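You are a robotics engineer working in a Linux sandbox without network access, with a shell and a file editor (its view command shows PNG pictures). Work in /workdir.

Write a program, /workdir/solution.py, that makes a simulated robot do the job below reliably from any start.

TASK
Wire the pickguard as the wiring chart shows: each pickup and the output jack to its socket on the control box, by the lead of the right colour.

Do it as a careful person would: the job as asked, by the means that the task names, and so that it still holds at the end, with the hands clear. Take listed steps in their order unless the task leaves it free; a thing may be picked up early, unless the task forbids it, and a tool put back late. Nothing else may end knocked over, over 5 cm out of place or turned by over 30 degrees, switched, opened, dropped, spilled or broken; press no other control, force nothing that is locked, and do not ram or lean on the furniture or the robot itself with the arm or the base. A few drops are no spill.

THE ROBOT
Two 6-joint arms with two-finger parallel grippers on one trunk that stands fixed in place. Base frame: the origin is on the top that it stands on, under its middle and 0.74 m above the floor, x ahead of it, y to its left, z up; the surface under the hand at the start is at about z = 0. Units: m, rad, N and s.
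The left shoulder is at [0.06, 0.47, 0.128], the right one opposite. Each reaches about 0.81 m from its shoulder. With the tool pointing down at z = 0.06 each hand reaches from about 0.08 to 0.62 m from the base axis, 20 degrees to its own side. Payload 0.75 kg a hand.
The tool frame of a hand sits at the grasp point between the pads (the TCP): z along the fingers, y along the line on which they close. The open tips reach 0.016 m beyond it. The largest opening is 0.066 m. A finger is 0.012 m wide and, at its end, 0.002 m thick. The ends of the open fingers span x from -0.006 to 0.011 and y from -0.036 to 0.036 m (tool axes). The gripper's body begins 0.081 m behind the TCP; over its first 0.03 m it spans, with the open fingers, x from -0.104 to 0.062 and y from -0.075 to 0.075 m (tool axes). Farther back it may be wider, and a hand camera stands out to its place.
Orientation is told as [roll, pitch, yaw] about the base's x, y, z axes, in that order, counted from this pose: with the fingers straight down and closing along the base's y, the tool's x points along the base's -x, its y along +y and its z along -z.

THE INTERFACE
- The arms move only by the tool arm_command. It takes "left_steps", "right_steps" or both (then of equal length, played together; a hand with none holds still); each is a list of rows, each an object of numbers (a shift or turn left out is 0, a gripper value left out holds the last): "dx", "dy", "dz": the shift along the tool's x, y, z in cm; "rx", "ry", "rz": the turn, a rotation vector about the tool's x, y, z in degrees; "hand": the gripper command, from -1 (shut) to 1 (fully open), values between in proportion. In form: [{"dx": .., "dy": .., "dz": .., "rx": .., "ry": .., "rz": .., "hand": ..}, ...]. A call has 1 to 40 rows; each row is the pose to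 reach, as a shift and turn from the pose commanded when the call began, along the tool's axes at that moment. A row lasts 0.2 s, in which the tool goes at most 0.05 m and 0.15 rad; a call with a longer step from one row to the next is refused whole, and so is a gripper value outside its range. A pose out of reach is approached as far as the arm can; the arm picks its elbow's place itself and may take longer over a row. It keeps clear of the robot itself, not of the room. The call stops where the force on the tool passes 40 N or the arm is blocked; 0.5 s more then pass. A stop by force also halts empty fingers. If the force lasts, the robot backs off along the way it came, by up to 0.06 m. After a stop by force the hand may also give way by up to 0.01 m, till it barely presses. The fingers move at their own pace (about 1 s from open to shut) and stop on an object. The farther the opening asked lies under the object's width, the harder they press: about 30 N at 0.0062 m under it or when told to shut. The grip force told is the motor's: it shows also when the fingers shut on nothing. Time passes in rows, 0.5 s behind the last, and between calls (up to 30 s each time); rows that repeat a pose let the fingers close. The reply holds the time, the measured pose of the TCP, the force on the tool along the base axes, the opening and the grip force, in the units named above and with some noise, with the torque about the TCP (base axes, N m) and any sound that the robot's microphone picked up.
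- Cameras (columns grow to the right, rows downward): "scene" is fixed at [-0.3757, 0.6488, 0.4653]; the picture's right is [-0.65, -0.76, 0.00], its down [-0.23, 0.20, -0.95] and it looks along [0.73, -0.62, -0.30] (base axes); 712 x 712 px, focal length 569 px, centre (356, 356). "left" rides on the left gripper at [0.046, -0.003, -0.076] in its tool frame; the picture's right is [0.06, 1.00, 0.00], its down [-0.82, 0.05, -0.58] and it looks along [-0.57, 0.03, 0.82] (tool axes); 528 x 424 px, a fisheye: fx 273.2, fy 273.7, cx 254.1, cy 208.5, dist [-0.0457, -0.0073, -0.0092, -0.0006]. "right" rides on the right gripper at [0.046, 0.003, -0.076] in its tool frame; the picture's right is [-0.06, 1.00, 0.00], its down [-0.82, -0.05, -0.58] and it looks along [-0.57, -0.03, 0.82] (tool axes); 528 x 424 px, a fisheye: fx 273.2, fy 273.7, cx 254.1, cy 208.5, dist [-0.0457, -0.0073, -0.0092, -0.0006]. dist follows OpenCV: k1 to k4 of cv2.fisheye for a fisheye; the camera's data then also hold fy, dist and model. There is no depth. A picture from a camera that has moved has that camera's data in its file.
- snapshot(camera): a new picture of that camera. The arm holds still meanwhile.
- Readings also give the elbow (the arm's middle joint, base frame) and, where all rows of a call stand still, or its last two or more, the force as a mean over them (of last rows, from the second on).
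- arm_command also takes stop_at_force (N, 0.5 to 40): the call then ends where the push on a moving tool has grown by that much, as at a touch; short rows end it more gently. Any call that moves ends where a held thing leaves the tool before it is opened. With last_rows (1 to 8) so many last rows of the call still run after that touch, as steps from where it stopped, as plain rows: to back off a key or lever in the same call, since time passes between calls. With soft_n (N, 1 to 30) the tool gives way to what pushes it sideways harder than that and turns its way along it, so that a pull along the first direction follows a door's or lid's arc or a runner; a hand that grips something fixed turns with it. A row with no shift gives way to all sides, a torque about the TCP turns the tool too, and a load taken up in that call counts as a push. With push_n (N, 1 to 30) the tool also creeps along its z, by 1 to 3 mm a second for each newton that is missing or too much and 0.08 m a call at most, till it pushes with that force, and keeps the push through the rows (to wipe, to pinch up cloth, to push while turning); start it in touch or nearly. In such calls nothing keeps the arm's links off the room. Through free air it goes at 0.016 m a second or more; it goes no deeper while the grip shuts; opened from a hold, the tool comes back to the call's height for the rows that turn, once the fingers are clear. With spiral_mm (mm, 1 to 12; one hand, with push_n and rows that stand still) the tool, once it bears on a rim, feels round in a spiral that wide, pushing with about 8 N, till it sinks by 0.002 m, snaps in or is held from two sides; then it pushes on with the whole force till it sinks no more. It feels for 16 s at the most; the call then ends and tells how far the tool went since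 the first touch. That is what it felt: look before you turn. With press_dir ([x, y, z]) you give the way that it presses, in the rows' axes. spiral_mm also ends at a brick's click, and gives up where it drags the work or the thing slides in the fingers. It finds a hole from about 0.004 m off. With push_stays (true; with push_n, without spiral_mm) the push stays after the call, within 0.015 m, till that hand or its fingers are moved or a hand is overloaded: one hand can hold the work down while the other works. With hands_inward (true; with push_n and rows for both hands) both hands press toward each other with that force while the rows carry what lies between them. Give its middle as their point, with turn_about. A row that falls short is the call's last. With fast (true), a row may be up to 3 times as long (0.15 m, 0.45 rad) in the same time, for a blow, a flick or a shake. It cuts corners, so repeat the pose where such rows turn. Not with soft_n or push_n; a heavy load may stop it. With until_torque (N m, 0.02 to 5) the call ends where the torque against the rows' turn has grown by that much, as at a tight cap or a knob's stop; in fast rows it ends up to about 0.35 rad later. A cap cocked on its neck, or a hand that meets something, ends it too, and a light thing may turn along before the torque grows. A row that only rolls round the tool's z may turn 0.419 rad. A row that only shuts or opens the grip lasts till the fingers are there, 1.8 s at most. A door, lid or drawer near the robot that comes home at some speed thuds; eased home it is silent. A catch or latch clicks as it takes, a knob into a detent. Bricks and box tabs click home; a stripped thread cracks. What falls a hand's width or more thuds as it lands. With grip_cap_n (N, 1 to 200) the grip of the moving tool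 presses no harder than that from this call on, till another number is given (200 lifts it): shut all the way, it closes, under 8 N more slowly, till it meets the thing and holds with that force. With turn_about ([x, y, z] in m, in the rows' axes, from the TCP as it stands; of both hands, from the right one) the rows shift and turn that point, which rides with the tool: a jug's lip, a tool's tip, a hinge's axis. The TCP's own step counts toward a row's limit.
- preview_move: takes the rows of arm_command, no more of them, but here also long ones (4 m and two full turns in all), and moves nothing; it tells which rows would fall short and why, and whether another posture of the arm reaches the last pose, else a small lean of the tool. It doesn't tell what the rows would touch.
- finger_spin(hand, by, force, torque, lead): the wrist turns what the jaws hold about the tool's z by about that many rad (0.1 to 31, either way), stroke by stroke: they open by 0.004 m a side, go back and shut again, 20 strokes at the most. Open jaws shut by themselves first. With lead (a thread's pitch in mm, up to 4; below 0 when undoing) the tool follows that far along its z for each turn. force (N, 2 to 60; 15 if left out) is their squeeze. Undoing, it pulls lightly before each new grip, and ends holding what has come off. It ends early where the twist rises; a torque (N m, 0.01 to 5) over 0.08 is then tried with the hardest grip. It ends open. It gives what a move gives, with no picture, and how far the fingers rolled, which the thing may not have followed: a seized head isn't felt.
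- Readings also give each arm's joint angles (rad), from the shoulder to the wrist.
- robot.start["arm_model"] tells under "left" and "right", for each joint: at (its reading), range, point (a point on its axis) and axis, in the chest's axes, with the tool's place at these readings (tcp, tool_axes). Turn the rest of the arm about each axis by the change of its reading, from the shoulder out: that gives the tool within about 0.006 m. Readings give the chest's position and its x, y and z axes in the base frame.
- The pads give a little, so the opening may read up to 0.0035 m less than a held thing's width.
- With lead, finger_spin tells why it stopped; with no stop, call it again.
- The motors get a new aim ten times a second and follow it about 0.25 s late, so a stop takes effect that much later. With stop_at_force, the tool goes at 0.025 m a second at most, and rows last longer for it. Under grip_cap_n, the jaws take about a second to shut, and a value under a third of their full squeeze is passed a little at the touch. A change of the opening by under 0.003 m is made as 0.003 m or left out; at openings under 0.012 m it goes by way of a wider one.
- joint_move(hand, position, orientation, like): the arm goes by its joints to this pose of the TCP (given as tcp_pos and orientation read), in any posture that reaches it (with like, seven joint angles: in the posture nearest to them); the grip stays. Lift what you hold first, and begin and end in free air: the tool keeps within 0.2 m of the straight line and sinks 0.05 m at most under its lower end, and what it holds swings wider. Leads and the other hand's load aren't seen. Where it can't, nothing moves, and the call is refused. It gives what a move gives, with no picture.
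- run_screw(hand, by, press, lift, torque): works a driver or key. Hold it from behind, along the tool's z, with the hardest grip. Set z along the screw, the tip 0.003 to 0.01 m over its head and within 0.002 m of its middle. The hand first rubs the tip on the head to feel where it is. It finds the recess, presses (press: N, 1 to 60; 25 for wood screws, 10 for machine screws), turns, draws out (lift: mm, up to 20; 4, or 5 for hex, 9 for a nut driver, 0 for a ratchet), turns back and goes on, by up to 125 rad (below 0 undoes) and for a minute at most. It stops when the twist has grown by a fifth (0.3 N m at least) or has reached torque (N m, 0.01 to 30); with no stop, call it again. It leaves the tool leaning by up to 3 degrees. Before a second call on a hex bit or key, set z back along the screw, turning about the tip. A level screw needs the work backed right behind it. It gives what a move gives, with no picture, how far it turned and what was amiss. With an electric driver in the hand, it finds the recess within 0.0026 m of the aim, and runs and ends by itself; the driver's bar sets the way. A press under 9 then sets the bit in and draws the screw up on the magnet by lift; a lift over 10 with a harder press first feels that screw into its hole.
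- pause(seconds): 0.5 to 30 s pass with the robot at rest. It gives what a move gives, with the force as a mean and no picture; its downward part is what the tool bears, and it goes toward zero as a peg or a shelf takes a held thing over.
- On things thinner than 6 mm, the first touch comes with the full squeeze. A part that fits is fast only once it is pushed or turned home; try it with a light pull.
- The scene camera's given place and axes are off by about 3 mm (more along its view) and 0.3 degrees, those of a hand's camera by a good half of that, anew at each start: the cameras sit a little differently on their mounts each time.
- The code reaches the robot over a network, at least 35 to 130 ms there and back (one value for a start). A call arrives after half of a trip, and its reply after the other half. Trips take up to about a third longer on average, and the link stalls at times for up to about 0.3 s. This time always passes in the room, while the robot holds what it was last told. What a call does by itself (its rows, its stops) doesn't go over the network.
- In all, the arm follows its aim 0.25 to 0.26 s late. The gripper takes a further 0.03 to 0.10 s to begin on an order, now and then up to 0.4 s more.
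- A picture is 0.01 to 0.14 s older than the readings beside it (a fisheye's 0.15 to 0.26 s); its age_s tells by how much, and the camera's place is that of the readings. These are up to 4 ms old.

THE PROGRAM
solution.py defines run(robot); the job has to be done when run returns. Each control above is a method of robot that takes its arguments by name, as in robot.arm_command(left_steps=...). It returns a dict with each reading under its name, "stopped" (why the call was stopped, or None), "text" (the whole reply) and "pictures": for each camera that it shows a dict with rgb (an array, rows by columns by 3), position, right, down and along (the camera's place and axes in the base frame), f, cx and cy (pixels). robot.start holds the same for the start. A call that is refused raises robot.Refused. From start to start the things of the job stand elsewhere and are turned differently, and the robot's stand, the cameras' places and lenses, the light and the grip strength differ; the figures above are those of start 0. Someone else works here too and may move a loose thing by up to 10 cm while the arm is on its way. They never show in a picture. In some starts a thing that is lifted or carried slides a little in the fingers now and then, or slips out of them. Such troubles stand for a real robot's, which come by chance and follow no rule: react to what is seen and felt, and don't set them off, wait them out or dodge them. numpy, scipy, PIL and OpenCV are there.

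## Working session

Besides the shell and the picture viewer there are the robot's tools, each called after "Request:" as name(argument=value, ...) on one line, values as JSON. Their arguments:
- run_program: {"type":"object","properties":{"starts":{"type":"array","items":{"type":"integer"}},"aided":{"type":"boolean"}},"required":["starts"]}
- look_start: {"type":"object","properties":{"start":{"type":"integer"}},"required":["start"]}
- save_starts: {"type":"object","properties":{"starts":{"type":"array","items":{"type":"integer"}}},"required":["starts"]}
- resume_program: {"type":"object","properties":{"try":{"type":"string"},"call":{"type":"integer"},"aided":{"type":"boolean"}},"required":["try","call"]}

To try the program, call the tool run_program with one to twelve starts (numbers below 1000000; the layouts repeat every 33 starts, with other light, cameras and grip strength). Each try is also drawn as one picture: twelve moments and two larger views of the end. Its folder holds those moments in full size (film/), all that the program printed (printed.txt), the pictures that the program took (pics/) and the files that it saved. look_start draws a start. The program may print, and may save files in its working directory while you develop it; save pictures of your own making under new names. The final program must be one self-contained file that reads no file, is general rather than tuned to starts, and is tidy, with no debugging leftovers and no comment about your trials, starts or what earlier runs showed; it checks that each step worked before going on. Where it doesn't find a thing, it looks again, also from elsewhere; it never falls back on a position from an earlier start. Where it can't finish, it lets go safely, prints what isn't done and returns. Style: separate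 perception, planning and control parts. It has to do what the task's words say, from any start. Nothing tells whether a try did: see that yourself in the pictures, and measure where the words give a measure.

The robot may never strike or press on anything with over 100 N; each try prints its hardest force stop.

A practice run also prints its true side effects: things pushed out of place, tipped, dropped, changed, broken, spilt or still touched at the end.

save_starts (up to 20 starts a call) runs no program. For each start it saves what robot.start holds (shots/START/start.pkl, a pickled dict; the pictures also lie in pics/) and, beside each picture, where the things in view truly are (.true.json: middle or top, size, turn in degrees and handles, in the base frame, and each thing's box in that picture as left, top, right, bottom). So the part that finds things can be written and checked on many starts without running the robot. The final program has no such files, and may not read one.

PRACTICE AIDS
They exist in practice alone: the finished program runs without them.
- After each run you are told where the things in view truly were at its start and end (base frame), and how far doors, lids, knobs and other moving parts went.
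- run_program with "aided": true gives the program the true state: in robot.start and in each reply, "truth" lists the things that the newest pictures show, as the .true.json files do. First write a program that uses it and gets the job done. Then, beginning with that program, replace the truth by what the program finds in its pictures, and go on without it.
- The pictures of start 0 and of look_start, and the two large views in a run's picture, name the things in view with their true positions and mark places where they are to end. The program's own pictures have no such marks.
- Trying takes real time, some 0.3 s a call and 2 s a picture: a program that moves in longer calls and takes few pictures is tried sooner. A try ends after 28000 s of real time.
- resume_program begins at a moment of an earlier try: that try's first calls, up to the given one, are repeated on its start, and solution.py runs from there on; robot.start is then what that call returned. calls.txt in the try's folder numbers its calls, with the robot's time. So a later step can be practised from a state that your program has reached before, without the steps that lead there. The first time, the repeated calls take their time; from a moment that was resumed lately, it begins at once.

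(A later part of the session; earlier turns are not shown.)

```bash
cd /workdir && ls && wc -l src/*.py
```

```text
ba.pkl
ba.py
ba2.pkl
ba2.py
build.py
chk.py
cont.py
dev.py
dv.py
exp1.py
exp2.py
exp3.py
exp4.py
exp5.py
explore_lib.py
final_031.py
fr.py
held.pkl
kfit.py
kin.py
kp.py
kp2.py
lay.py
lib.py
lint.py
mk.py
mk2.py
mont.py
mos.py
pics
pv.py
runs
shots
solution.py
src
src_018
src_019
src_025
src_030
src_038
st.py
st2.py
start0
sv0.pkl
sv3.pkl
sv5.pkl
t1.py
t10.py
t11.py
t12.py
t13.py
t14.py
t15.py
t16.py
t17.py
t18.py
t19.py
t2.py
t20.py
t21.py
t22.py
t23.py
t24.py
t25.py
t26.py
t27.py
t3.py
t4.py
t5.py
t6.py
t7.py
t8.py
t9.py
tr.sh
tries.pkl
v
x
   92 src/a_geom.py
  202 src/b_board.py
  276 src/b_plug.py
   57 src/b_qheld.py
  131 src/b_view.py
  298 src/c_plan.py
  223 src/d_arm.py
  517 src/e_task.py
 1796 total
```

```bash
cd /workdir && cat src/e_task.py
```

```text
# ============================================================================
# Control: the job
# ============================================================================

# What the gripper reads on a plug's body, on a body with a cord beside it, and on a cord.
ON_BODY, ON_BODY_AND_CORD, ON_CORD = (0.0075, 0.0105), (0.0075, 0.0135), (0.0001, 0.004)
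PIN_LENGTH = PIN_TIP - BODY_HALF
# The gap up to which a plug counts as home: after a click alone, and after it was taken anew and pushed again.
CLICKED_GAP, HOME_GAP = 0.0006, 0.002
FOREMOST_GRIP = 0.0045  # ahead of the body's middle; fingers farther ahead meet the socket before the plug is home
HOLE_REACH = 0.0023     # how far off its middle a hole still takes the pin
RELEASE_OPENING = 0.02
ATTEMPTS, ROUNDS = 10, 3
# Tries at a socket: whether the plug is taken to be tilted in the fingers, and the aim left of and above the hole.
AIMS = [(True, (0, 0)), (False, (0, 0)), (True, (0, -0.0017)), (True, (0, 0.0017)), (False, (0.0015, 0)),
        (False, (-0.0015, 0))]


class Seat:
    """What was heard, seen and done at a socket since its plug went in."""

    def __init__(self, clicked=False, hindered=True):
        self.clicked = clicked
        self.hindered = hindered    # whether the fingers may have kept the plug from going all the way
        self.pushes = 0             # after the plug was taken anew
        self.pinching = False       # whether another cord is caught between plug and socket

    @property
    def allowed_gap(self):
        """The gap up to which the plug counts as home; one that never clicked is first pushed a few more times."""
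        if self.pushes >= (1 if self.clicked else 3):
            return HOME_GAP
        return CLICKED_GAP if self.clicked and not self.hindered else -np.inf


class Job:
    def __init__(self, robot):
        self.robot = robot
        self.hands = {side: Hand(robot.start, side) for side in ("right", "left")}
        self.arms = {side: Arm(robot, hand) for side, hand in self.hands.items()}
        self.survey = Survey(list(self.hands.values()), (*BOARD_SEARCH[0][:2], 0.0))
        self.board = self.survey.board
        self.filled = set()     # sockets that have a plug in them
        self.seats = {socket: Seat() for socket in SOCKETS}
        self.unplugged = []     # sockets whose plug was pulled out again
        self.seen = {colour: [] for colour in COLOURS}
        self.tried = []         # grasps
        self.misses = 0         # grasps in a row that got no plug
        self.parked = set()

    # ---- arms

    def use(self, side):
        """An arm, with the other one out of its way."""
        for other in self.arms:
            if other != side:
                self.park(other)
        self.parked.discard(side)
        return self.arms[side]

    def park(self, side):
        if side not in self.parked:
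            self.arms[side].park()
            self.parked.add(side)

    def view_from(self, side, position, angles):
        """A view from a hand pose; None if the arm can't get there."""
        arm = self.use(side)
        try:
            arm.go(position, np.array(angles, float), opening=FULL_OPENING)
        except Unreachable:
            return None
        return arm.look()

    # ---- finding things

    def locate_board(self):
        """Find the board and learn the hands' errors from it; gives whether that worked."""
        for position in BOARD_SEARCH:
            view = self.view_from("right", position, (0, 0, 0))
            if view is not None and self.survey.add(view):
                break
        else:
            return False
        for side, poses in SURVEY_POSES.items():
            for position, angles in poses:
                view = self.view_from(side, self.board.to_base(position), np.add(angles, UP * self.board.pose[2]))
                if view is not None:
                    self.survey.add(view)
            counts = self.survey.refine()
            #D note('survey', side, np.array(counts), self.board.pose * 1000, self.hands[side].errors * 1000)
        #D keep(self)
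        views = [view for view, _ in self.survey.views]
        for colour in COLOURS:
            self.seen[colour] = distinct([plug for view in views for plug in self.find(find_plugs, view, colour)
                                          if plug.score > 0.75])
        return sum(count > 60 and view.hand.side == "right" for count, view in zip(counts, views)) >= 5

    def sighting(self, view, colour):
        return Sighting(view, colour, self.board, [plug_in_socket(self.board, socket) for socket in self.filled])

    def find(self, finder, view, colour):
        """The loose plugs or the cords of a colour that a view shows on this part of the bench."""
        return [thing for thing in finder(self.sighting(view, colour), self.board)
                if within(thing.centre[0], (0.05, 0.65)) and within(self.board.to_local(thing.centre)[1], (-0.43, 0.5))
                and not is_plugged_in(thing, self.board, WIRING[colour])]

    def last_seen(self, colour):
        return self.seen[colour][0].centre if self.seen[colour] else self.board.socket(WIRING[colour][0]) - [0.15, 0, 0]

    def search(self, colour):
        """The loose plugs of a lead, looked for first where they were seen last."""
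        wanted, plugs = sum(socket not in self.filled for socket in WIRING[colour]), []
        for count, lookout in enumerate(lookouts_near(self.last_seen(colour))):
            view = self.view_from(*lookout)
            if view is not None:
                plugs = distinct(plugs + self.find(find_plugs, view, colour))
            clear = [plug for plug in plugs if plug.score > 0.75]
            if len(clear) >= (wanted if count < 6 else 1) and self.misses % 4 != 3:
                break
        self.seen[colour] = (clear if len(clear) >= wanted else plugs)[:wanted + 2]
        #D note('search', colour, [show(p) for p in plugs[:3]])
        return self.seen[colour]

    def view_over(self, grasp, sideways):
        """A close view of a grasp's place, from above or from one side; None if the arm can't get there."""
        angles = (0, grasp.lean, grasp.angles[2])
        for part in (1.0, 0.5):
            position = grasp.plug.centre + hand_axes(angles) @ [0.02 * part, sideways * part, 0.085]
            view = self.view_from(grasp.side, position, angles)
            if view is not None:
                return view
        return None

    def inspect(self, grasp, colour):
        """Look at a grasp's plug closely from the sides and from above; gives it and the last sighting, or None."""
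        views = [self.view_over(grasp, sideways) for sideways in (0.045, -0.045, 0.0)]
        sightings = [self.sighting(view, colour) for view in views if view is not None]
        if not sightings:
            return None
        starts = [grasp.plug] + nearest(find_plugs(sightings[-1], self.board), grasp.plug.centre, 0.025)[:1]
        plug = max((fit_plug(sightings, start) for start in starts), key=lambda plug: plug.score)
        #D note('inspect', len(sightings), show(plug), truth(colour, plug))
        return (settled(plug, self.board), sightings[-1]) if plug.score > 0.6 else None

    def gap_at(self, socket, colour):
        """Look at a socket: how far its plug is from home, or None if it has none."""
        clearness, gap, cord = 0.0, None, 0.0
        for pose in socket_views(self.board, socket):
            view = self.view_from(*pose)
            if view is not None:
                clearness, gap = max((clearness, gap), measure_gap(view, colour, self.board, socket),
                                     key=lambda result: result[0])
                cord = max(cord, cord_at_socket(view, colour, self.board, socket))
                #D note('cord', socket, cord)
            if clearness > 0.75:
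                break
        if clearness < 0.45:
            self.filled.discard(socket)
            return None
        self.filled.add(socket)
        self.seats[socket].pinching = cord > 0.6 and gap > 0
        return gap

    # ---- taking and laying down

    def planner(self, colour):
        others = [plug for plugs in self.seen.values() for plug in plugs]
        return LeadPlanner(self.hands, self.board, colour, self.filled, others)

    def approach(self, grasp):
        """The way to a grasp; None if there is none."""
        arm, position, angles = self.use(grasp.side), grasp.position, grasp.angles
        above = position + 0.05 * hand_axes(angles)[:, 2]
        margin = 0.008 * heading(bearing(arm.hand, above)[0]) + 0.003 * UP
        return arm.route(*lifted(arm.hand, above, angles, above[2]), (position, angles), (position - margin, angles))

    def choose_grasp(self, colour):
        """The best grasp on a loose plug of a lead, after a close look; None if there is none."""
        plugs, inspected, best = self.search(colour), {}, None
        options = self.planner(colour).plug_grasps(plugs, self.tried)
        while options and (best is None or options[0].cost < best.cost):
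            grasp = options.pop(0)
            key = grasp.plug, grasp.side
            if inspected.get(key, True) is None or self.approach(grasp) is None:
                continue
            if key not in inspected:
                inspected[key] = self.inspect(grasp, colour)
            if inspected[key] is None:
                continue
            plug, sighting = inspected[key]
            if abs(wrap(plug.yaw - grasp.plug.yaw)) > 0.6:
                # The plug lies otherwise than it seemed to from afar, so its grasps are planned anew.
                inspected[key], inspected[plug, grasp.side] = None, (plug, sighting)
                options += [new for new in self.planner(colour).plug_grasps([plug], self.tried)
                            if new.side == grasp.side]
                options.sort(key=lambda option: option.cost)
                continue
            grasp.plug = plug
            grasp.fit_fingers(sighting, self.board)
            #D note('grasp', grasp.side, grasp.backwards, grasp.lean, grasp.angles, grasp.along, grasp.opening, grasp.aside, grasp.crowded, 'cost %.2f blocked %.2f' % (grasp.cost, grasp.blocked))
            grasp.cost += 15 * max(grasp.blocked - 0.01, 0)
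            if grasp.blocked < 1 and (best is None or grasp.cost < best.cost):
                best = grasp
        return best

    def pick(self, grasp, widths):
        """Carry out a grasp and lift what the fingers got; gives the plug in the hand frame, or None."""
        self.tried.append(grasp)
        arm, angles, position, stations = self.arms[grasp.side], grasp.angles, grasp.position, self.approach(grasp)
        if stations is None:
            return None
        up, level = hand_axes(angles)[:, 2], grasp.plug.pitch == 0
        arm.move(*stations, opening=grasp.opening)
        arm.touch_down(position, angles, 0.005 if level else 0.0)
        x, _, z = (grasp.plug.centre - arm.position) @ hand_axes(arm.angles)
        if level and z > -GRIP_DEPTH - 0.0025:
            z = -GRIP_DEPTH
        held = Plug((x, 0, z), 0.0, grasp.plug.pitch - arm.angles[1])
        #D note('down', (grasp.plug.centre - arm.position) @ hand_axes(arm.angles) * 1000, arm.reply[arm.side + '_force'])
        if (arm.position - position) @ up < 0.005:
            if grasp.crowded and level:
                arm.rise_to(min(arm.position[2], position[2] + 0.001) + 2 * CORD_RADIUS)
            arm.grip(0.0)
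        elif grasp.aside:
            # A finger found no room between the plug and what lies beside it, so it rakes the plug away from that.
            away = np.sign(grasp.aside) * hand_axes(angles)[:, 1]
            arm.play(arm.path([(position + far * away + 0.003 * up, angles) for far in (0.004, 0.02)], 0.003))
            #D note('raked', (arm.position - position) @ hand_axes(angles) * 1000, arm.reply[arm.side + '_force'])
        #D note('shut', arm.width, show(held))
        start = arm.position
        if within(arm.width, widths):
            arm.play([arm.joints_for(start + 0.012 * up, angles, arm.q)])
        if (arm.position - start) @ up > 0.004 and within(arm.width, widths):
            return held
        arm.relax()
        arm.grip(grasp.opening)
        arm.draw_back()
        return None

    def carry_into_open(self, grasp):
        arm = self.arms[grasp.side]
        poses = sliding_poses(self.board, arm.position, arm.angles, grasp)
        if poses and arm.can_follow(poses):
            arm.move(*poses, step=0.01, tolerance=0.01)
        #D note('slid', len(poses), arm.position * 1000)
        arm.draw_back()
        pose = turning_pose(arm.hand, self.board, arm.position, arm.angles)
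        if pose is not None:
            with contextlib.suppress(Unreachable):
                arm.go(*pose, height=CARRY_HEIGHT)

    def lay_down(self, grasp):
        """Lay what a grasp holds at the best of its places that the arm can get to; gives that place."""
        arm = self.arms[grasp.side]
        for _, position, angles in grasp.places[:60]:
            stations = arm.route(position, angles, height=CARRY_HEIGHT)
            if stations is not None:
                arm.move(*stations, tolerance=0.003)
                break
        #D note('laid', arm.position * 1000, arm.angles, arm.width)
        place = arm.position
        self.let_go(arm)
        return place

    @staticmethod
    def let_go(arm):
        arm.grip(RELEASE_OPENING)
        arm.draw_back()

    def tug(self, colour):
        """Pull a lead into the open by its cord, to free a plug that can't be taken where it lies."""
        stuck = self.last_seen(colour)
        views = [self.view_from(*lookout) for lookout in lookouts_near(stuck)[:3]]
        cords = distinct([cord for view in views if view is not None for cord in self.find(find_cords, view, colour)])
        options = filter(self.approach, self.planner(colour).cord_grasps(cords, stuck, self.tried))
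        #D note('tug', colour, stuck * 1000, len(cords))
        for grasp in itertools.islice(options, 6):
            view = self.view_over(grasp, 0.0)
            near = [] if view is None else nearest(self.find(find_cords, view, colour), grasp.plug.centre, 0.02)
            if not near:
                continue
            grasp.plug = Plug(near[0].centre, grasp.plug.yaw + wrap(2 * (near[0].yaw - grasp.plug.yaw)) / 2, 0.0)
            grasp.fit_fingers(self.sighting(view, colour), self.board)
            #D note('cord', grasp.side, show(grasp.plug), grasp.blocked)
            if grasp.blocked < 0.2 and not grasp.crowded and self.pick(grasp, ON_CORD) is not None:
                self.lay_down(grasp)
                return

    # ---- plugging in

    def plug_in(self, expected, colour, socket):
        """Bring the held plug's pin into the socket and push it home; gives whether the pin went in."""
        arm, before = self.arms["right"], Line(self.board, socket, expected)
        clicks = arm.clicks
        arm.go(*before.pose(-0.035, 0.012), height=CARRY_HEIGHT)
        for tilted, aim in AIMS:
            arm.move(before.pose(-0.035), tolerance=0.003)
            held = find_held(arm.look(), colour, expected)
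            #D note('held', colour, socket, arm.width, show(expected), show(held), 'hand', arm.position * 1000, truth(colour, Plug(arm.position, 0, 0)), 'aim', aim)
            if not within(arm.width, ON_BODY):
                return False
            line = Line(self.board, socket, as_tilted(held, expected) if tilted else held, aim)
            if not arm.can_follow([line.pose(-0.022), line.pose(PIN_LENGTH)]):
                continue
            self.close_in(arm, line, hopping=is_spanned(socket, self.filled))
            if self.enter(arm, line):
                self.seats[socket] = Seat(arm.clicks > clicks, hindered=held.centre[0] < -FOREMOST_GRIP)
                self.let_go(arm)
                return True
        return False

    @staticmethod
    def close_in(arm, line, hopping):
        """Bring the pin near the socket: along the line, or in a hop, so as not to shove a cord ahead of the plug."""
        hop = [line.pose(-0.035, 0.045), line.pose(-0.012, 0.045), line.pose(-0.012, 0.008), line.pose(-0.012)]
        if hopping and arm.can_follow(hop):
            arm.play(arm.path(hop, 0.008))
        else:
            arm.play(arm.path([line.pose(-0.022)], 0.004))

    def enter(self, arm, line):
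        """Try one line, again where the arm strays from it; backs off if the pin misses. Gives whether it went in."""
        for tries_left in reversed(range(4)):
            self.glide(arm, line)
            #D note('glide', line.tip_of(arm) * 1000, 'aim (0, 0)', 'pitch %.2f' % line.angles[1])
            if tries_left and line.stray(arm) > 0.0014:
                continue
            lead = arm.aim - arm.q
            entered = self.push(arm, line, lead, (0.0, 8.0), 0.005)
            if entered:
                line.centre_on(arm)
                self.push(arm, line, lead, (6.0, 18.0), PIN_LENGTH + 0.003, rocking=6)
            #D note('pushed', entered, line.tip_of(arm) * 1000, snapped(arm), LAST_FORCE)
            strayed = line.stray(arm) > HOLE_REACH
            arm.relax()
            if entered:
                return True
            arm.move((arm.position - 0.012 * line.axis, arm.angles), step=0.004, tolerance=0.01)
            if not strayed:
                break
        return False

    @staticmethod
    def glide(arm, line):
        """Bring the pin up to the socket in ever shorter steps."""
        for depth in (-0.014, -0.008):
            arm.play(arm.path([line.pose(depth)], 0.004))
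        for depth in (-0.005, -0.004, -0.003, -0.002):
            arm.play([arm.joints_for(*line.pose(depth), arm.q)])
            if depth > -0.004 and line.stray(arm) < 0.0008:
                return

    @staticmethod
    def push(arm, line, lead, forces, deepest, rocking=0):
        """Push along a line, harder each time it sticks, till just after a click or to a depth; gives whether it did.

        A hard push bends the arm aside, and then the pin binds: it is steered back, so many times at the full force.
        """
        force, steering, clicks = forces[0], np.zeros(2), arm.clicks
        for _ in range(40):
            before, clicked = line.tip_of(arm)[0], arm.clicks > clicks
            pressing = arm.press(*line.pose(before + 0.002), lead, line.axes @ np.r_[force, steering], line.hole)
            tip = line.tip_of(arm)
            #D global LAST_FORCE; LAST_FORCE = force; note('  push', force, steering, tip * 1000, arm.reply['right_force'], arm.width, arm.reply.get('heard', ''))
            if clicked or tip[0] > deepest:
                return True
            if not pressing or arm.width < 0.002 or (tip[0] < 0.0015 and line.stray(arm) > HOLE_REACH):
                return False
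            if tip[0] - before < 0.0007:
                rocking -= force >= forces[1]
                if rocking < 0:
                    return False
                if force >= 14:
                    steering = np.clip(steering - 2500 * tip[1:], -6, 6)
                force = min(force + 2, forces[1])
        return False

    @staticmethod
    def pull(arm, line):
        """Pull a plug straight out of its socket, harder each time it sticks; gives whether it came."""
        force = 4.0
        while force <= 16 and line.tip_of(arm)[0] > -0.002 and within(arm.width, ON_BODY):
            before = line.tip_of(arm)[0]
            arm.press(*line.pose(before - 0.002), 0.0, -force * line.axis, line.hole)
            force += 2 * (before - line.tip_of(arm)[0] < 0.0007)
            #D note('  pull', force, line.tip_of(arm) * 1000, arm.reply['right_force'], arm.width, arm.reply.get('heard', ''))
        arm.relax()
        return line.tip_of(arm)[0] < 0 and within(arm.width, ON_BODY)

    def take_anew(self, socket, gap, held):
        """Take a plug that is in its socket, so as to hold it as given; gives its line and the joints' lead."""
        arm, line, depth = self.use("right"), Line(self.board, socket, held), PIN_LENGTH - gap
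        arm.go(*line.pose(depth - 0.006, 0.03), opening=RELEASE_OPENING, height=CARRY_HEIGHT)
        arm.move(line.pose(depth - 0.006), tolerance=0.002)
        for back in (0.003, 0.0):
            arm.play([arm.joints_for(*line.pose(depth - back), arm.q)])
        lead = arm.aim - arm.q
        arm.grip(0.0)
        #D note('regrip', held.centre[0] > 0, arm.width, line.tip_of(arm) * 1000)
        line.centre_on(arm)
        return line, lead

    def push_home(self, socket, gap, by_boot):
        """Take a plug that hangs in its socket, by its body or behind its shoulder, and push it home."""
        arm, seat = self.arms["right"], self.seats[socket]
        line, lead = self.take_anew(socket, gap, Plug((-BOOT_MIDDLE * by_boot, 0, -GRIP_DEPTH), 0.0, 0.0))
        clicks = arm.clicks
        self.push(arm, line, lead, (4.0, 20.0), PIN_LENGTH + 0.004, rocking=10)
        #D note('pushed', line.tip_of(arm) * 1000, snapped(arm), LAST_FORCE)
        seat.clicked |= arm.clicks > clicks
        seat.pushes += 1
        arm.relax()
        self.let_go(arm)

    def plug_in_anew(self, socket, colour, gap):
        """Pull a plug out to free the cord that it has caught, and plug it in again."""
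        arm, held = self.arms["right"], Plug((0, 0, -GRIP_DEPTH), 0.0, 0.0)
        self.unplugged.append(socket)
        line, _ = self.take_anew(socket, gap, held)
        self.seats[socket] = Seat()
        if not self.pull(arm, line):
            self.let_go(arm)
            return
        self.filled.discard(socket)
        arm.move(line.pose(-0.035), tolerance=0.01)
        grasp = Grasp("right", plug_in_socket(self.board, socket), False, 0, self.board.pose[2])
        grasp.places = self.planner(colour).resting_places(grasp, 0.0)
        self.deliver(grasp, held, socket, colour)

    # ---- the whole

    def fetch(self, socket, colour):
        """Take a loose plug, and either plug it in or lay it ready for that."""
        grasp, held = self.choose_grasp(colour), None
        if grasp is not None:
            # A plug with another cord beside it is first moved clear of that, but only twice in a row.
            grasp.crowded &= sum(other.crowded for other in self.tried[-2:]) < 2
            held = self.pick(grasp, ON_BODY_AND_CORD)
        if held is None:
            self.misses += 1
            if grasp is None or self.misses % 3 == 0:
                self.tug(colour)
            return
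        self.misses = 0
        self.seen[colour] = [plug for plug in self.seen[colour]
                             if np.linalg.norm(plug.centre - grasp.plug.centre) > 0.02]
        self.carry_into_open(grasp)
        self.deliver(grasp, held, socket, colour)

    def deliver(self, grasp, held, socket, colour):
        """Plug in what a grasp holds; lay it down if it isn't held ready for that, or doesn't go in."""
        arm = self.arms[grasp.side]
        if grasp.ready_to_insert and within(arm.width, ON_BODY):
            self.filled.add(socket)
            self.seats[socket] = Seat()
            with contextlib.suppress(Unreachable):
                if self.plug_in(held, colour, socket):
                    return
        place = self.lay_down(grasp) if within(arm.width, ON_BODY_AND_CORD) else arm.position
        self.seen[colour].insert(0, Plug(place, 0.0, 0.0))

    def advance(self, socket, colour, attempt):
        """Do what a socket needs next; gives whether its plug was seen to be home."""
        gap = self.gap_at(socket, colour) if socket in self.filled else None
        if gap is None:
            self.fetch(socket, colour)
        elif self.seats[socket].pinching and self.unplugged.count(socket) < 3:
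            self.plug_in_anew(socket, colour, gap)
        elif gap < self.seats[socket].allowed_gap:
            return True
        else:
            self.push_home(socket, gap, by_boot=attempt % 2 == 1)
        return False

    def is_home(self, socket, colour):
        gap = self.gap_at(socket, colour)
        return gap is not None and gap < HOME_GAP and not self.seats[socket].pinching

    def safely(self, step, *arguments):
        """Do a step; if an arm can't follow, leave whatever the hands hold and lift them clear."""
        try:
            return step(*arguments)
        except (Unreachable, self.robot.Refused):
            #D import traceback; note(traceback.format_exc())
            for side in self.arms.keys() - self.parked:
                with contextlib.suppress(Unreachable, self.robot.Refused):
                    self.let_go(self.arms[side])
                with contextlib.suppress(Unreachable, self.robot.Refused):
                    self.park(side)
            return None

    def do(self):
        """Do the job; gives what is left undone."""
        if not self.safely(self.locate_board):
            return ["the pickguard was not found"]
        undone = ends = [(socket, colour) for colour, sockets in WIRING.items() for socket in sockets]
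        for _ in range(ROUNDS):
            for socket, colour in undone:
                for attempt in range(ATTEMPTS):
                    if self.safely(self.advance, socket, colour, attempt):
                        break
            undone = [end for end in ends if not self.safely(self.is_home, *end)]
            if not undone:
                break
        return [f"the {colour} plug is not home in {socket}" for socket, colour in undone]


def run(robot):
    #D robot = spy(robot)
    job = Job(robot)
    undone = job.do()
    for side in job.arms:
        job.safely(job.park, side)
    print("Not done: " + "; ".join(undone) if undone else "All four leads are plugged in as the chart shows.")
```

```bash
cd /workdir && python3 build.py final && python3 lint.py | grep -v 'unused local'; awk 'length>120' solution.py; wc -l solution.py; cat src/d_arm.py; cat dev.py; cat st.py; cat st2.py; cat tr.sh
```

```text
unused globals []
unused attrs set()
1766 solution.py


# ============================================================================
# Control: one arm
# ============================================================================

FULL_OPENING = 0.066
DEAD_BAND = np.array([3.0, 0.0, 7.0, 3.0, 4.0, 3.0]) * 1e-3    # joint lag that friction holds, rad
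SHOULDER_BAND = 0.032                                           # the same for the shoulder, per m of reach
STIFFNESS = np.array([75.0, 260.0, 220.0, 55.0, 100.0, 6.3])     # N m per rad of joint lag
JOINT_TOLERANCE = np.array([0.7, 0.7, 0.9, 1.2, 1.2, 2.4]) * 1e-3
JOINT_MARGIN = 0.07
LONGEST_LAG = 0.069     # of the hand behind its aim; an arm that lags more counts as blocked
TOUCH_FORCE = 8.5       # more than the joints' friction shows as the hand sinks


class Unreachable(Exception):
    """The arm can't get to a pose."""


class Arm:
    """One arm, moved in true poses: joint offsets and joint friction are made up for."""

    def __init__(self, robot, hand):
        self.robot, self.hand, self.side, self.chain = robot, hand, hand.side, hand.chain
        self.clicks = 0     # heard during this arm's moves
        self.read(robot.start)
        self.aim = self.q.copy()

    def read(self, reply):
        self.reply = reply
        self.clicks += "snap" in str(reply.get("heard"))
        self.width = reply[self.side + "_gripper_width"]
        q = np.array(reply[self.side + "_joint angles"])[MOVING_JOINTS]
        position, _, jac = self.chain.forward(q)
        gain = jac[:3].T @ np.linalg.inv(jac[:3] @ jac[:3].T + 0.02 * np.eye(3))
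        self.q = q + gain @ (reply[self.side + "_tcp_pos"] - position)

    def look(self):
        self.read(self.robot.pause(seconds=0.5))
        return View(self.hand, self.robot.snapshot(camera=self.side)["pictures"][self.side], self.q, self.width)

    @property
    def position(self):
        return self.chain.forward(self.q + self.hand.offset)[0]

    @property
    def angles(self):
        """True roll, pitch and yaw; the yaw counts whole turns of the wrist."""
        angles = Rotation.from_matrix(self.chain.forward(self.q + self.hand.offset)[1] @ TOOL_DOWN).as_euler("xyz")
        wound = np.sign(self.chain.axes[0, 2]) * (self.q[0] - self.q[5])
        angles[2] = wound + wrap(angles[2] - wound)
        return angles

    def joints_for(self, position, angles, seed):
        q = self.chain.inverse(position, tool_axes(angles), seed + self.hand.offset)
        if q is None:
            raise Unreachable
        q = q - self.hand.offset
        low, high = self.chain.limits.T
        low, high = np.minimum(low + JOINT_MARGIN, self.q - 0.02), np.maximum(high - JOINT_MARGIN, self.q + 0.02)
        if np.any((q < low) | (q > high)):
            raise Unreachable
        return q

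    def path(self, stations, step=0.035, swing=0.13):
        """Joint angles along straight lines through (position, angles) stations."""
        position, angles, q, path = self.position, self.angles, self.q, []
        for to_position, to_angles in stations:
            shift, rotation = np.subtract(to_position, position), np.subtract(to_angles, angles)
            count = int(np.ceil(max(np.linalg.norm(shift) / step, np.linalg.norm(rotation) / swing, 0.01)))
            for part in np.arange(1, count + 1) / count:
                q = self.joints_for(position + part * shift, angles + part * rotation, q)
                path.append(q)
            position, angles = np.array(to_position, float), np.array(to_angles, float)
        return path

    def can_follow(self, stations):
        """Whether the stations are in reach and clear of the robot's own body."""
        try:
            path = self.path(stations, 0.05, 0.3)
        except Unreachable:
            return False
        path = path[::-1][::1 + len(path) // 40][::-1]
        return "fall short" not in self.robot.preview_move(**{self.side + "_steps": self.rows(path)})["text"]

    def route(self, position, angles, *then, height=TRAVEL_HEIGHT):
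        """Stations that lead over the things on the bench to a pose, from which further ones can follow; or None."""
        here, position, now = self.position, np.array(position, float), self.angles
        rise = [lifted(self.hand, here, now, height)] if here[2] < height - 0.01 else []
        over = [lifted(self.hand, position, angles, height)] if position[2] < height - 0.01 else []
        direction = bearing(self.hand, (here + position) / 2)[0]
        open_air = np.r_[self.chain.points[0, :2], height + 0.03] + 0.34 * heading(direction)
        for detour in ([], [(open_air, now), (open_air, angles)]):
            stations = rise + detour + over + [(position, angles)]
            if self.can_follow(stations + list(then)):
                return stations
        return None

    def go(self, position, angles, opening=None, tolerance=0.015, height=TRAVEL_HEIGHT):
        stations = self.route(position, angles, height=height)
        if stations is None:
            raise Unreachable
        self.move(*stations, opening=opening, tolerance=tolerance)

    def move(self, *stations, opening=None, step=0.035, tolerance=0.004):
        self.play(self.path(stations, step), opening)
        position, angles = stations[-1]
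        for _ in range(4):
            if (np.linalg.norm(self.position - position) < tolerance
                    and np.linalg.norm(self.angles - angles) < 0.01 + 8 * tolerance):
                return
            if self.reply["stopped"] or np.linalg.norm(self.position - position) > 0.03:
                #D note('move fell short', self.position - position, self.reply['text'].split('\n')[-2:])
                raise Unreachable
            self.play([self.joints_for(position, angles, self.q)])

    def draw_back(self):
        """Draw the hand back along its fingers."""
        position = self.position + 0.045 * hand_axes(self.angles)[:, 2]
        self.move(lifted(self.hand, position, self.angles, position[2]), tolerance=0.012)

    def park(self):
        """Go out of the way with open fingers; by the joints where no straight way is free."""
        position, angles = np.array(PARKED[self.side]), np.zeros(3)
        try:
            self.go(position, angles, opening=FULL_OPENING)
        except Unreachable:
            self.draw_back()
            self.play([self.joints_for(position, angles, self.chain.rest)], FULL_OPENING)

    def touch_down(self, position, angles, deepest):
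        """Lower the hand along its fingers to a pose, and at most so far beyond it, till the tips meet something."""
        up = hand_axes(angles)[:, 2]
        self.move((position + 0.022 * up, angles), tolerance=0.003)
        step = 0.0015 if bearing(self.hand, position)[1] > 0.36 else 0.001
        for height in (0.016, 0.012, 0.009, 0.006, *np.arange(0.004, -deepest - 1e-4, -step)):
            self.play([self.joints_for(position + height * up, angles, self.q)])
            lag = (self.position - position) @ up - height
            #D note('  down', round(height * 1000, 1), (self.position - position) @ hand_axes(angles) * 1000, self.reply[self.side + '_force'])
            if self.reply["stopped"] or self.reply[self.side + "_force"] @ up > TOUCH_FORCE or lag > 0.003:
                self.relax()
                return

    def rise_to(self, height):
        """Raise the hand by a few millimetres."""
        place, angles = np.r_[self.position[:2], height], self.angles
        for _ in range(5):
            if abs(self.position[2] - height) > 0.0006:
                self.play([self.joints_for(place, angles, self.q)])
            #D note('  rise', (self.position - place) * 1000)

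    def play(self, path, opening=None):
        """Follow a joint path in free air, with each joint's aim ahead by its dead band."""
        q, lead, aims = self.q.copy(), self.aim - self.q, []
        for target in path:
            moves = np.abs(target - q) > JOINT_TOLERANCE
            lead = np.where(moves, np.sign(target - q) * self.band(target), lead)
            q = np.where(moves, target, q)
            aims.append(q + lead)
        before = path[-2] if len(path) > 1 else self.q
        self.send(aims, opening)
        # A joint that has just moved rests at the edge of its dead band, which tells where its aim is.
        band = self.band(self.q)
        lead = np.clip(self.aim - self.q, -band, band)
        self.aim = self.q + np.where((self.q - before) * np.sign(lead) > 0.002, np.sign(lead) * band, lead)

    def band(self, q):
        return DEAD_BAND + np.eye(6)[1] * SHOULDER_BAND * bearing(self.hand, self.chain.forward(q)[0])[1]

    def press(self, position, angles, lead, force, point):
        """Aim at a pose, and beyond it by the joint lag that makes the hand push with a force at a point.

        Gives whether the arm keeps that up. An overloaded arm may drop its aim without a stop being told.
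        """
        q = self.joints_for(position, angles, self.q)
        jac = self.chain.forward(q + self.hand.offset)[2]
        lag = jac.T @ np.r_[force, np.cross(point - position, force)] / STIFFNESS
        self.send([q + lead + lag * LONGEST_LAG / max(np.linalg.norm(jac[:3] @ lag), LONGEST_LAG)])
        asked = STIFFNESS[0] * (self.aim[0] - self.q[0])
        borne = -jac[:, 0] @ np.r_[self.reply[self.side + "_force"], self.reply[self.side + "_ft_torque"]]
        #D note('  torque %.2f %.2f' % (asked, borne))
        if abs(asked) > 2 and borne / asked < 0.4:
            #D note('DROPPED AIM', asked, borne)
            self.aim = self.q.copy()
            return False
        return not self.reply["stopped"]

    def relax(self):
        self.send([self.q])

    def grip(self, opening):
        self.send([self.aim], opening)
        if self.reply["stopped"]:
            self.send([self.aim], opening)

    def rows(self, aims):
        position, axes, _ = self.chain.forward(self.aim)
        rows = []
        for aim in aims:
            to_position, to_axes, _ = self.chain.forward(aim)
            values = np.r_[axes.T @ (to_position - position) * 100, np.degrees(rotvec(axes.T @ to_axes))]
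            rows.append(dict(zip(("dx", "dy", "dz", "rx", "ry", "rz"), map(float, values))))
        return rows

    def send(self, aims, opening=None):
        """Play joint aims as rows of arm_command, with more put between them where a step would be too long."""
        spaced = [self.aim]
        for aim in aims:
            last = spaced[-1]
            (a, a_axes, _), (b, b_axes, _) = self.chain.forward(last), self.chain.forward(aim)
            count = 1 + int(max(np.linalg.norm(b - a) / 0.046, np.linalg.norm(rotvec(a_axes.T @ b_axes)) / 0.143))
            spaced += [last + (aim - last) * k / count for k in range(1, count + 1)]
        for first in range(1, len(spaced), 18):
            rows = self.rows(spaced[first:first + 18])
            if opening is not None:
                rows = [dict(row, hand=float(np.clip(2 * opening / FULL_OPENING - 1, -1, 1))) for row in rows]
            self.read(self.robot.arm_command(**{self.side + "_steps": rows}))
            self.aim = spaced[first + len(rows) - 1].copy()
            #D if self.reply['stopped'] or 'out of reach' in self.reply['text']: note('STOP', self.reply['text'].split('\n')[-1][:150])
            if self.reply["stopped"] or "out of reach" in self.reply["text"]:
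                self.aim = self.q.copy()
                return


# ---- development logging
import pickle as _pk, time as _tm
class Spy:
    def __init__(s, robot):
        s._r = robot; s.start = robot.start; s.Refused = robot.Refused; s.log = [('start', {}, robot.start)]; s.out = open('trace.txt', 'w'); s.n = 0; s.truth = []; s.t = 0
    def __getattr__(s, name):
        f = getattr(s._r, name)
        def call(**k):
            r = f(**k); s.n += 1; s.log.append((name, k, {a: b for a, b in r.items() if a != 'truth' or name == 'snapshot'})); s.t = r.get('time', s.t)
            if name == 'snapshot': s.truth = r.get('truth', [])
            if 'heard' in r and r['heard'] != 'snap': note('HEARD', r['heard'])
            return r
        return call
def spy(robot):
    global SPY; SPY = Spy(robot); return SPY
def note(*a): print('[%d]' % SPY.n, *a, file=SPY.out); SPY.out.flush()
def show(p): return '(%.1f %.1f %.1f y%.0f p%.1f s%.2f)' % (*(p.centre * 1000), np.degrees(p.yaw), np.degrees(p.pitch), p.score)
def truth(colour, p):
    T = [t for t in SPY.truth if t['name'] == colour + ' plug']
    if not T: return ''
    t = min(T, key=lambda t: np.linalg.norm(p.centre - t['centre'])); return 'TRUE %s y%d t%d' % (np.array(t['centre']) * 1000, t['yaw'] + 90, t['tilt'])
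def snapped(arm):
    new = arm.clicks > getattr(arm, 'told', 0); arm.told = arm.clicks; return 'snap' if new else 'NO CLICK'
def keep(job): _pk.dump((job.board.pose, {k: h.errors for k, h in job.hands.items()}), open('cal.pkl', 'wb'))
np.set_printoptions(precision=2, suppress=True, linewidth=250)
def verdict():
    Y = {'NECK': 0, 'MIDDLE': -.053, 'BRIDGE': -.106, 'N': -.166, 'M': -.2, 'B': -.234, 'OUT': -.268, 'JACK': -.36}
    B = _pk.load(open('cal.pkl', 'rb'))[0]; x0 = .3935 if B[0] > .385 else .3435; y0 = 0 if B[1] > -.19 else -.05
    shots = [r['truth'] for n, k, r in SPY.log if n == 'snapshot' and 'truth' in r][-12:]; bad = []
    for c, ends in WIRING.items():
        for s in ends:
            T = [t for T in shots for t in T if t['name'] == c + ' plug' and abs(t['centre'][1] - Y[s] - y0) < .003 and t['centre'][2] > .03]
            if not T or abs(T[-1]['centre'][0] - x0) > .0008: bad.append((s, T and T[-1]['centre']))
    print('VERDICT', bad or 'ok', 'snaps', sum('snap' in str(r.get('heard', '')) for n, k, r in SPY.log))
_run = run
def run(robot):
    try: _run(robot); verdict()
    finally: _pk.dump(SPY.log, open('log.pkl', 'wb'))
import re,sys,glob,collections
res=collections.defaultdict(list)
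for pre in sys.argv[1:]:
  for f in sorted(glob.glob(f'runs/{pre}*/trace.txt')):
    out=[]; sock=None; picks=0; tugs=0; gaps=[]
    for l in open(f):
        m=re.match(r'\[(\d+)\] (\S+) (.*)',l)
        if not m: continue
        n,k,r=m.groups()
        if k=='held': sock=r.split()[1]; 
        if k=='shut': picks+=1
        if k=='tug': tugs+=1
        if k=='regrip': out.append('REGRIP')
        if k=='HEARD': out.append('<'+r+'>')
        if k=='STOP': out.append('STOP@'+n)
        if k=='Traceback': out.append('EXC@'+n)
        if k=='gap': gaps.append(float(re.findall(r'\[([-\d.]+)\]',r)[-1]))
        if k=='pushed' and r[0] in 'TF':
            ok=r.startswith('True'); out.append(sock+('' if ok and 'snap' in r else '?' if ok else '-')); res[sock].append(ok)
    print(f.split('/')[1],'calls',n,'picks',picks,'tugs',tugs,'mingap %.2f'%min(gaps or [0]),' '.join(out))
print({k:f'{sum(v)}/{len(v)}' for k,v in res.items()})
import re,sys,glob,numpy as np,pickle
np.set_printoptions(precision=1,suppress=True,linewidth=200)
num=lambda s:[float(x) for x in re.findall(r'-?\d+\.?\d*(?:e-?\d+)?',s)]
T=[]
for pre in sys.argv[1:]:
  for f in sorted(glob.glob(f'runs/{pre}*/trace.txt')):
    cur=None;k=0
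    for l in open(f):
        m=re.match(r'\[(\d+)\] +(\S+) (.*)',l)
        if not m: continue
        n,key,r=m.groups()
        if key=='shut': k=0
        if key=='held': sock=r.split()[1]; held=r
        if key=='glide':
            v=num(r); cur=dict(run=f.split('/')[1],n=int(n),sock=sock,k=k,glide=v[:3],aim=np.array(v[3:5])*1000,pitch=v[5],path=[],held=held); k+=1
        if key=='push' and cur is not None:
            v=num(r); cur['path'].append([v[0]]+v[3:6]+v[6:9])
        if key=='pushed' and cur is not None:
            cur['ok']=r.startswith('True'); cur['path']=np.array(cur['path']); T.append(cur); cur=None
pickle.dump(T,open('tries.pkl','wb'))
for s in ('B','BRIDGE','M','MIDDLE','OUT','JACK','N','NECK'):
    S=[t for t in T if t['sock']==s]; e=np.array([np.array(t['glide'][1:])-t['aim'] for t in S])
    def contact(t):
        p=t['path']; i=np.argmax(p[:,1]>-1.0) if (p[:,1]>-1.0).any() else -1
        return p[i,2:4]
    c=np.array([contact(t)-t['aim'] for t in S]); F=[t for t in S if t['k']==0]
    print(s,len(S),'first %d/%d'%(sum(t['ok'] for t in F),len(F)),'glide err',e.mean(0),e.std(0),'contact err',c.mean(0),c.std(0))
d=np.array([np.hypot(*contact(t)) for t in T]); ok=np.array([t['ok'] for t in T])
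for a,b in ((0,.5),(.5,1),(1,1.5),(1.5,2),(2,2.5),(2.5,9)): m=(d>=a)&(d<b); print(a,b,ok[m].sum(),m.sum())
for name,m in (('ok',ok),('miss',~ok)): c=np.array([contact(t) for t in T])[m]; print(name,c.mean(0),c.std(0))
#!/bin/bash
# tr.sh run [from to] : compact trace
awk -F'[][]' -v a=${2:-0} -v b=${3:-99999} '/^\[/{n=$2} n>=a && n<=b' runs/$1/trace.txt | grep -v '^\[[0-9]*\]   ' | grep -v '^    \|^$' | cut -c1-${W:-170}
```

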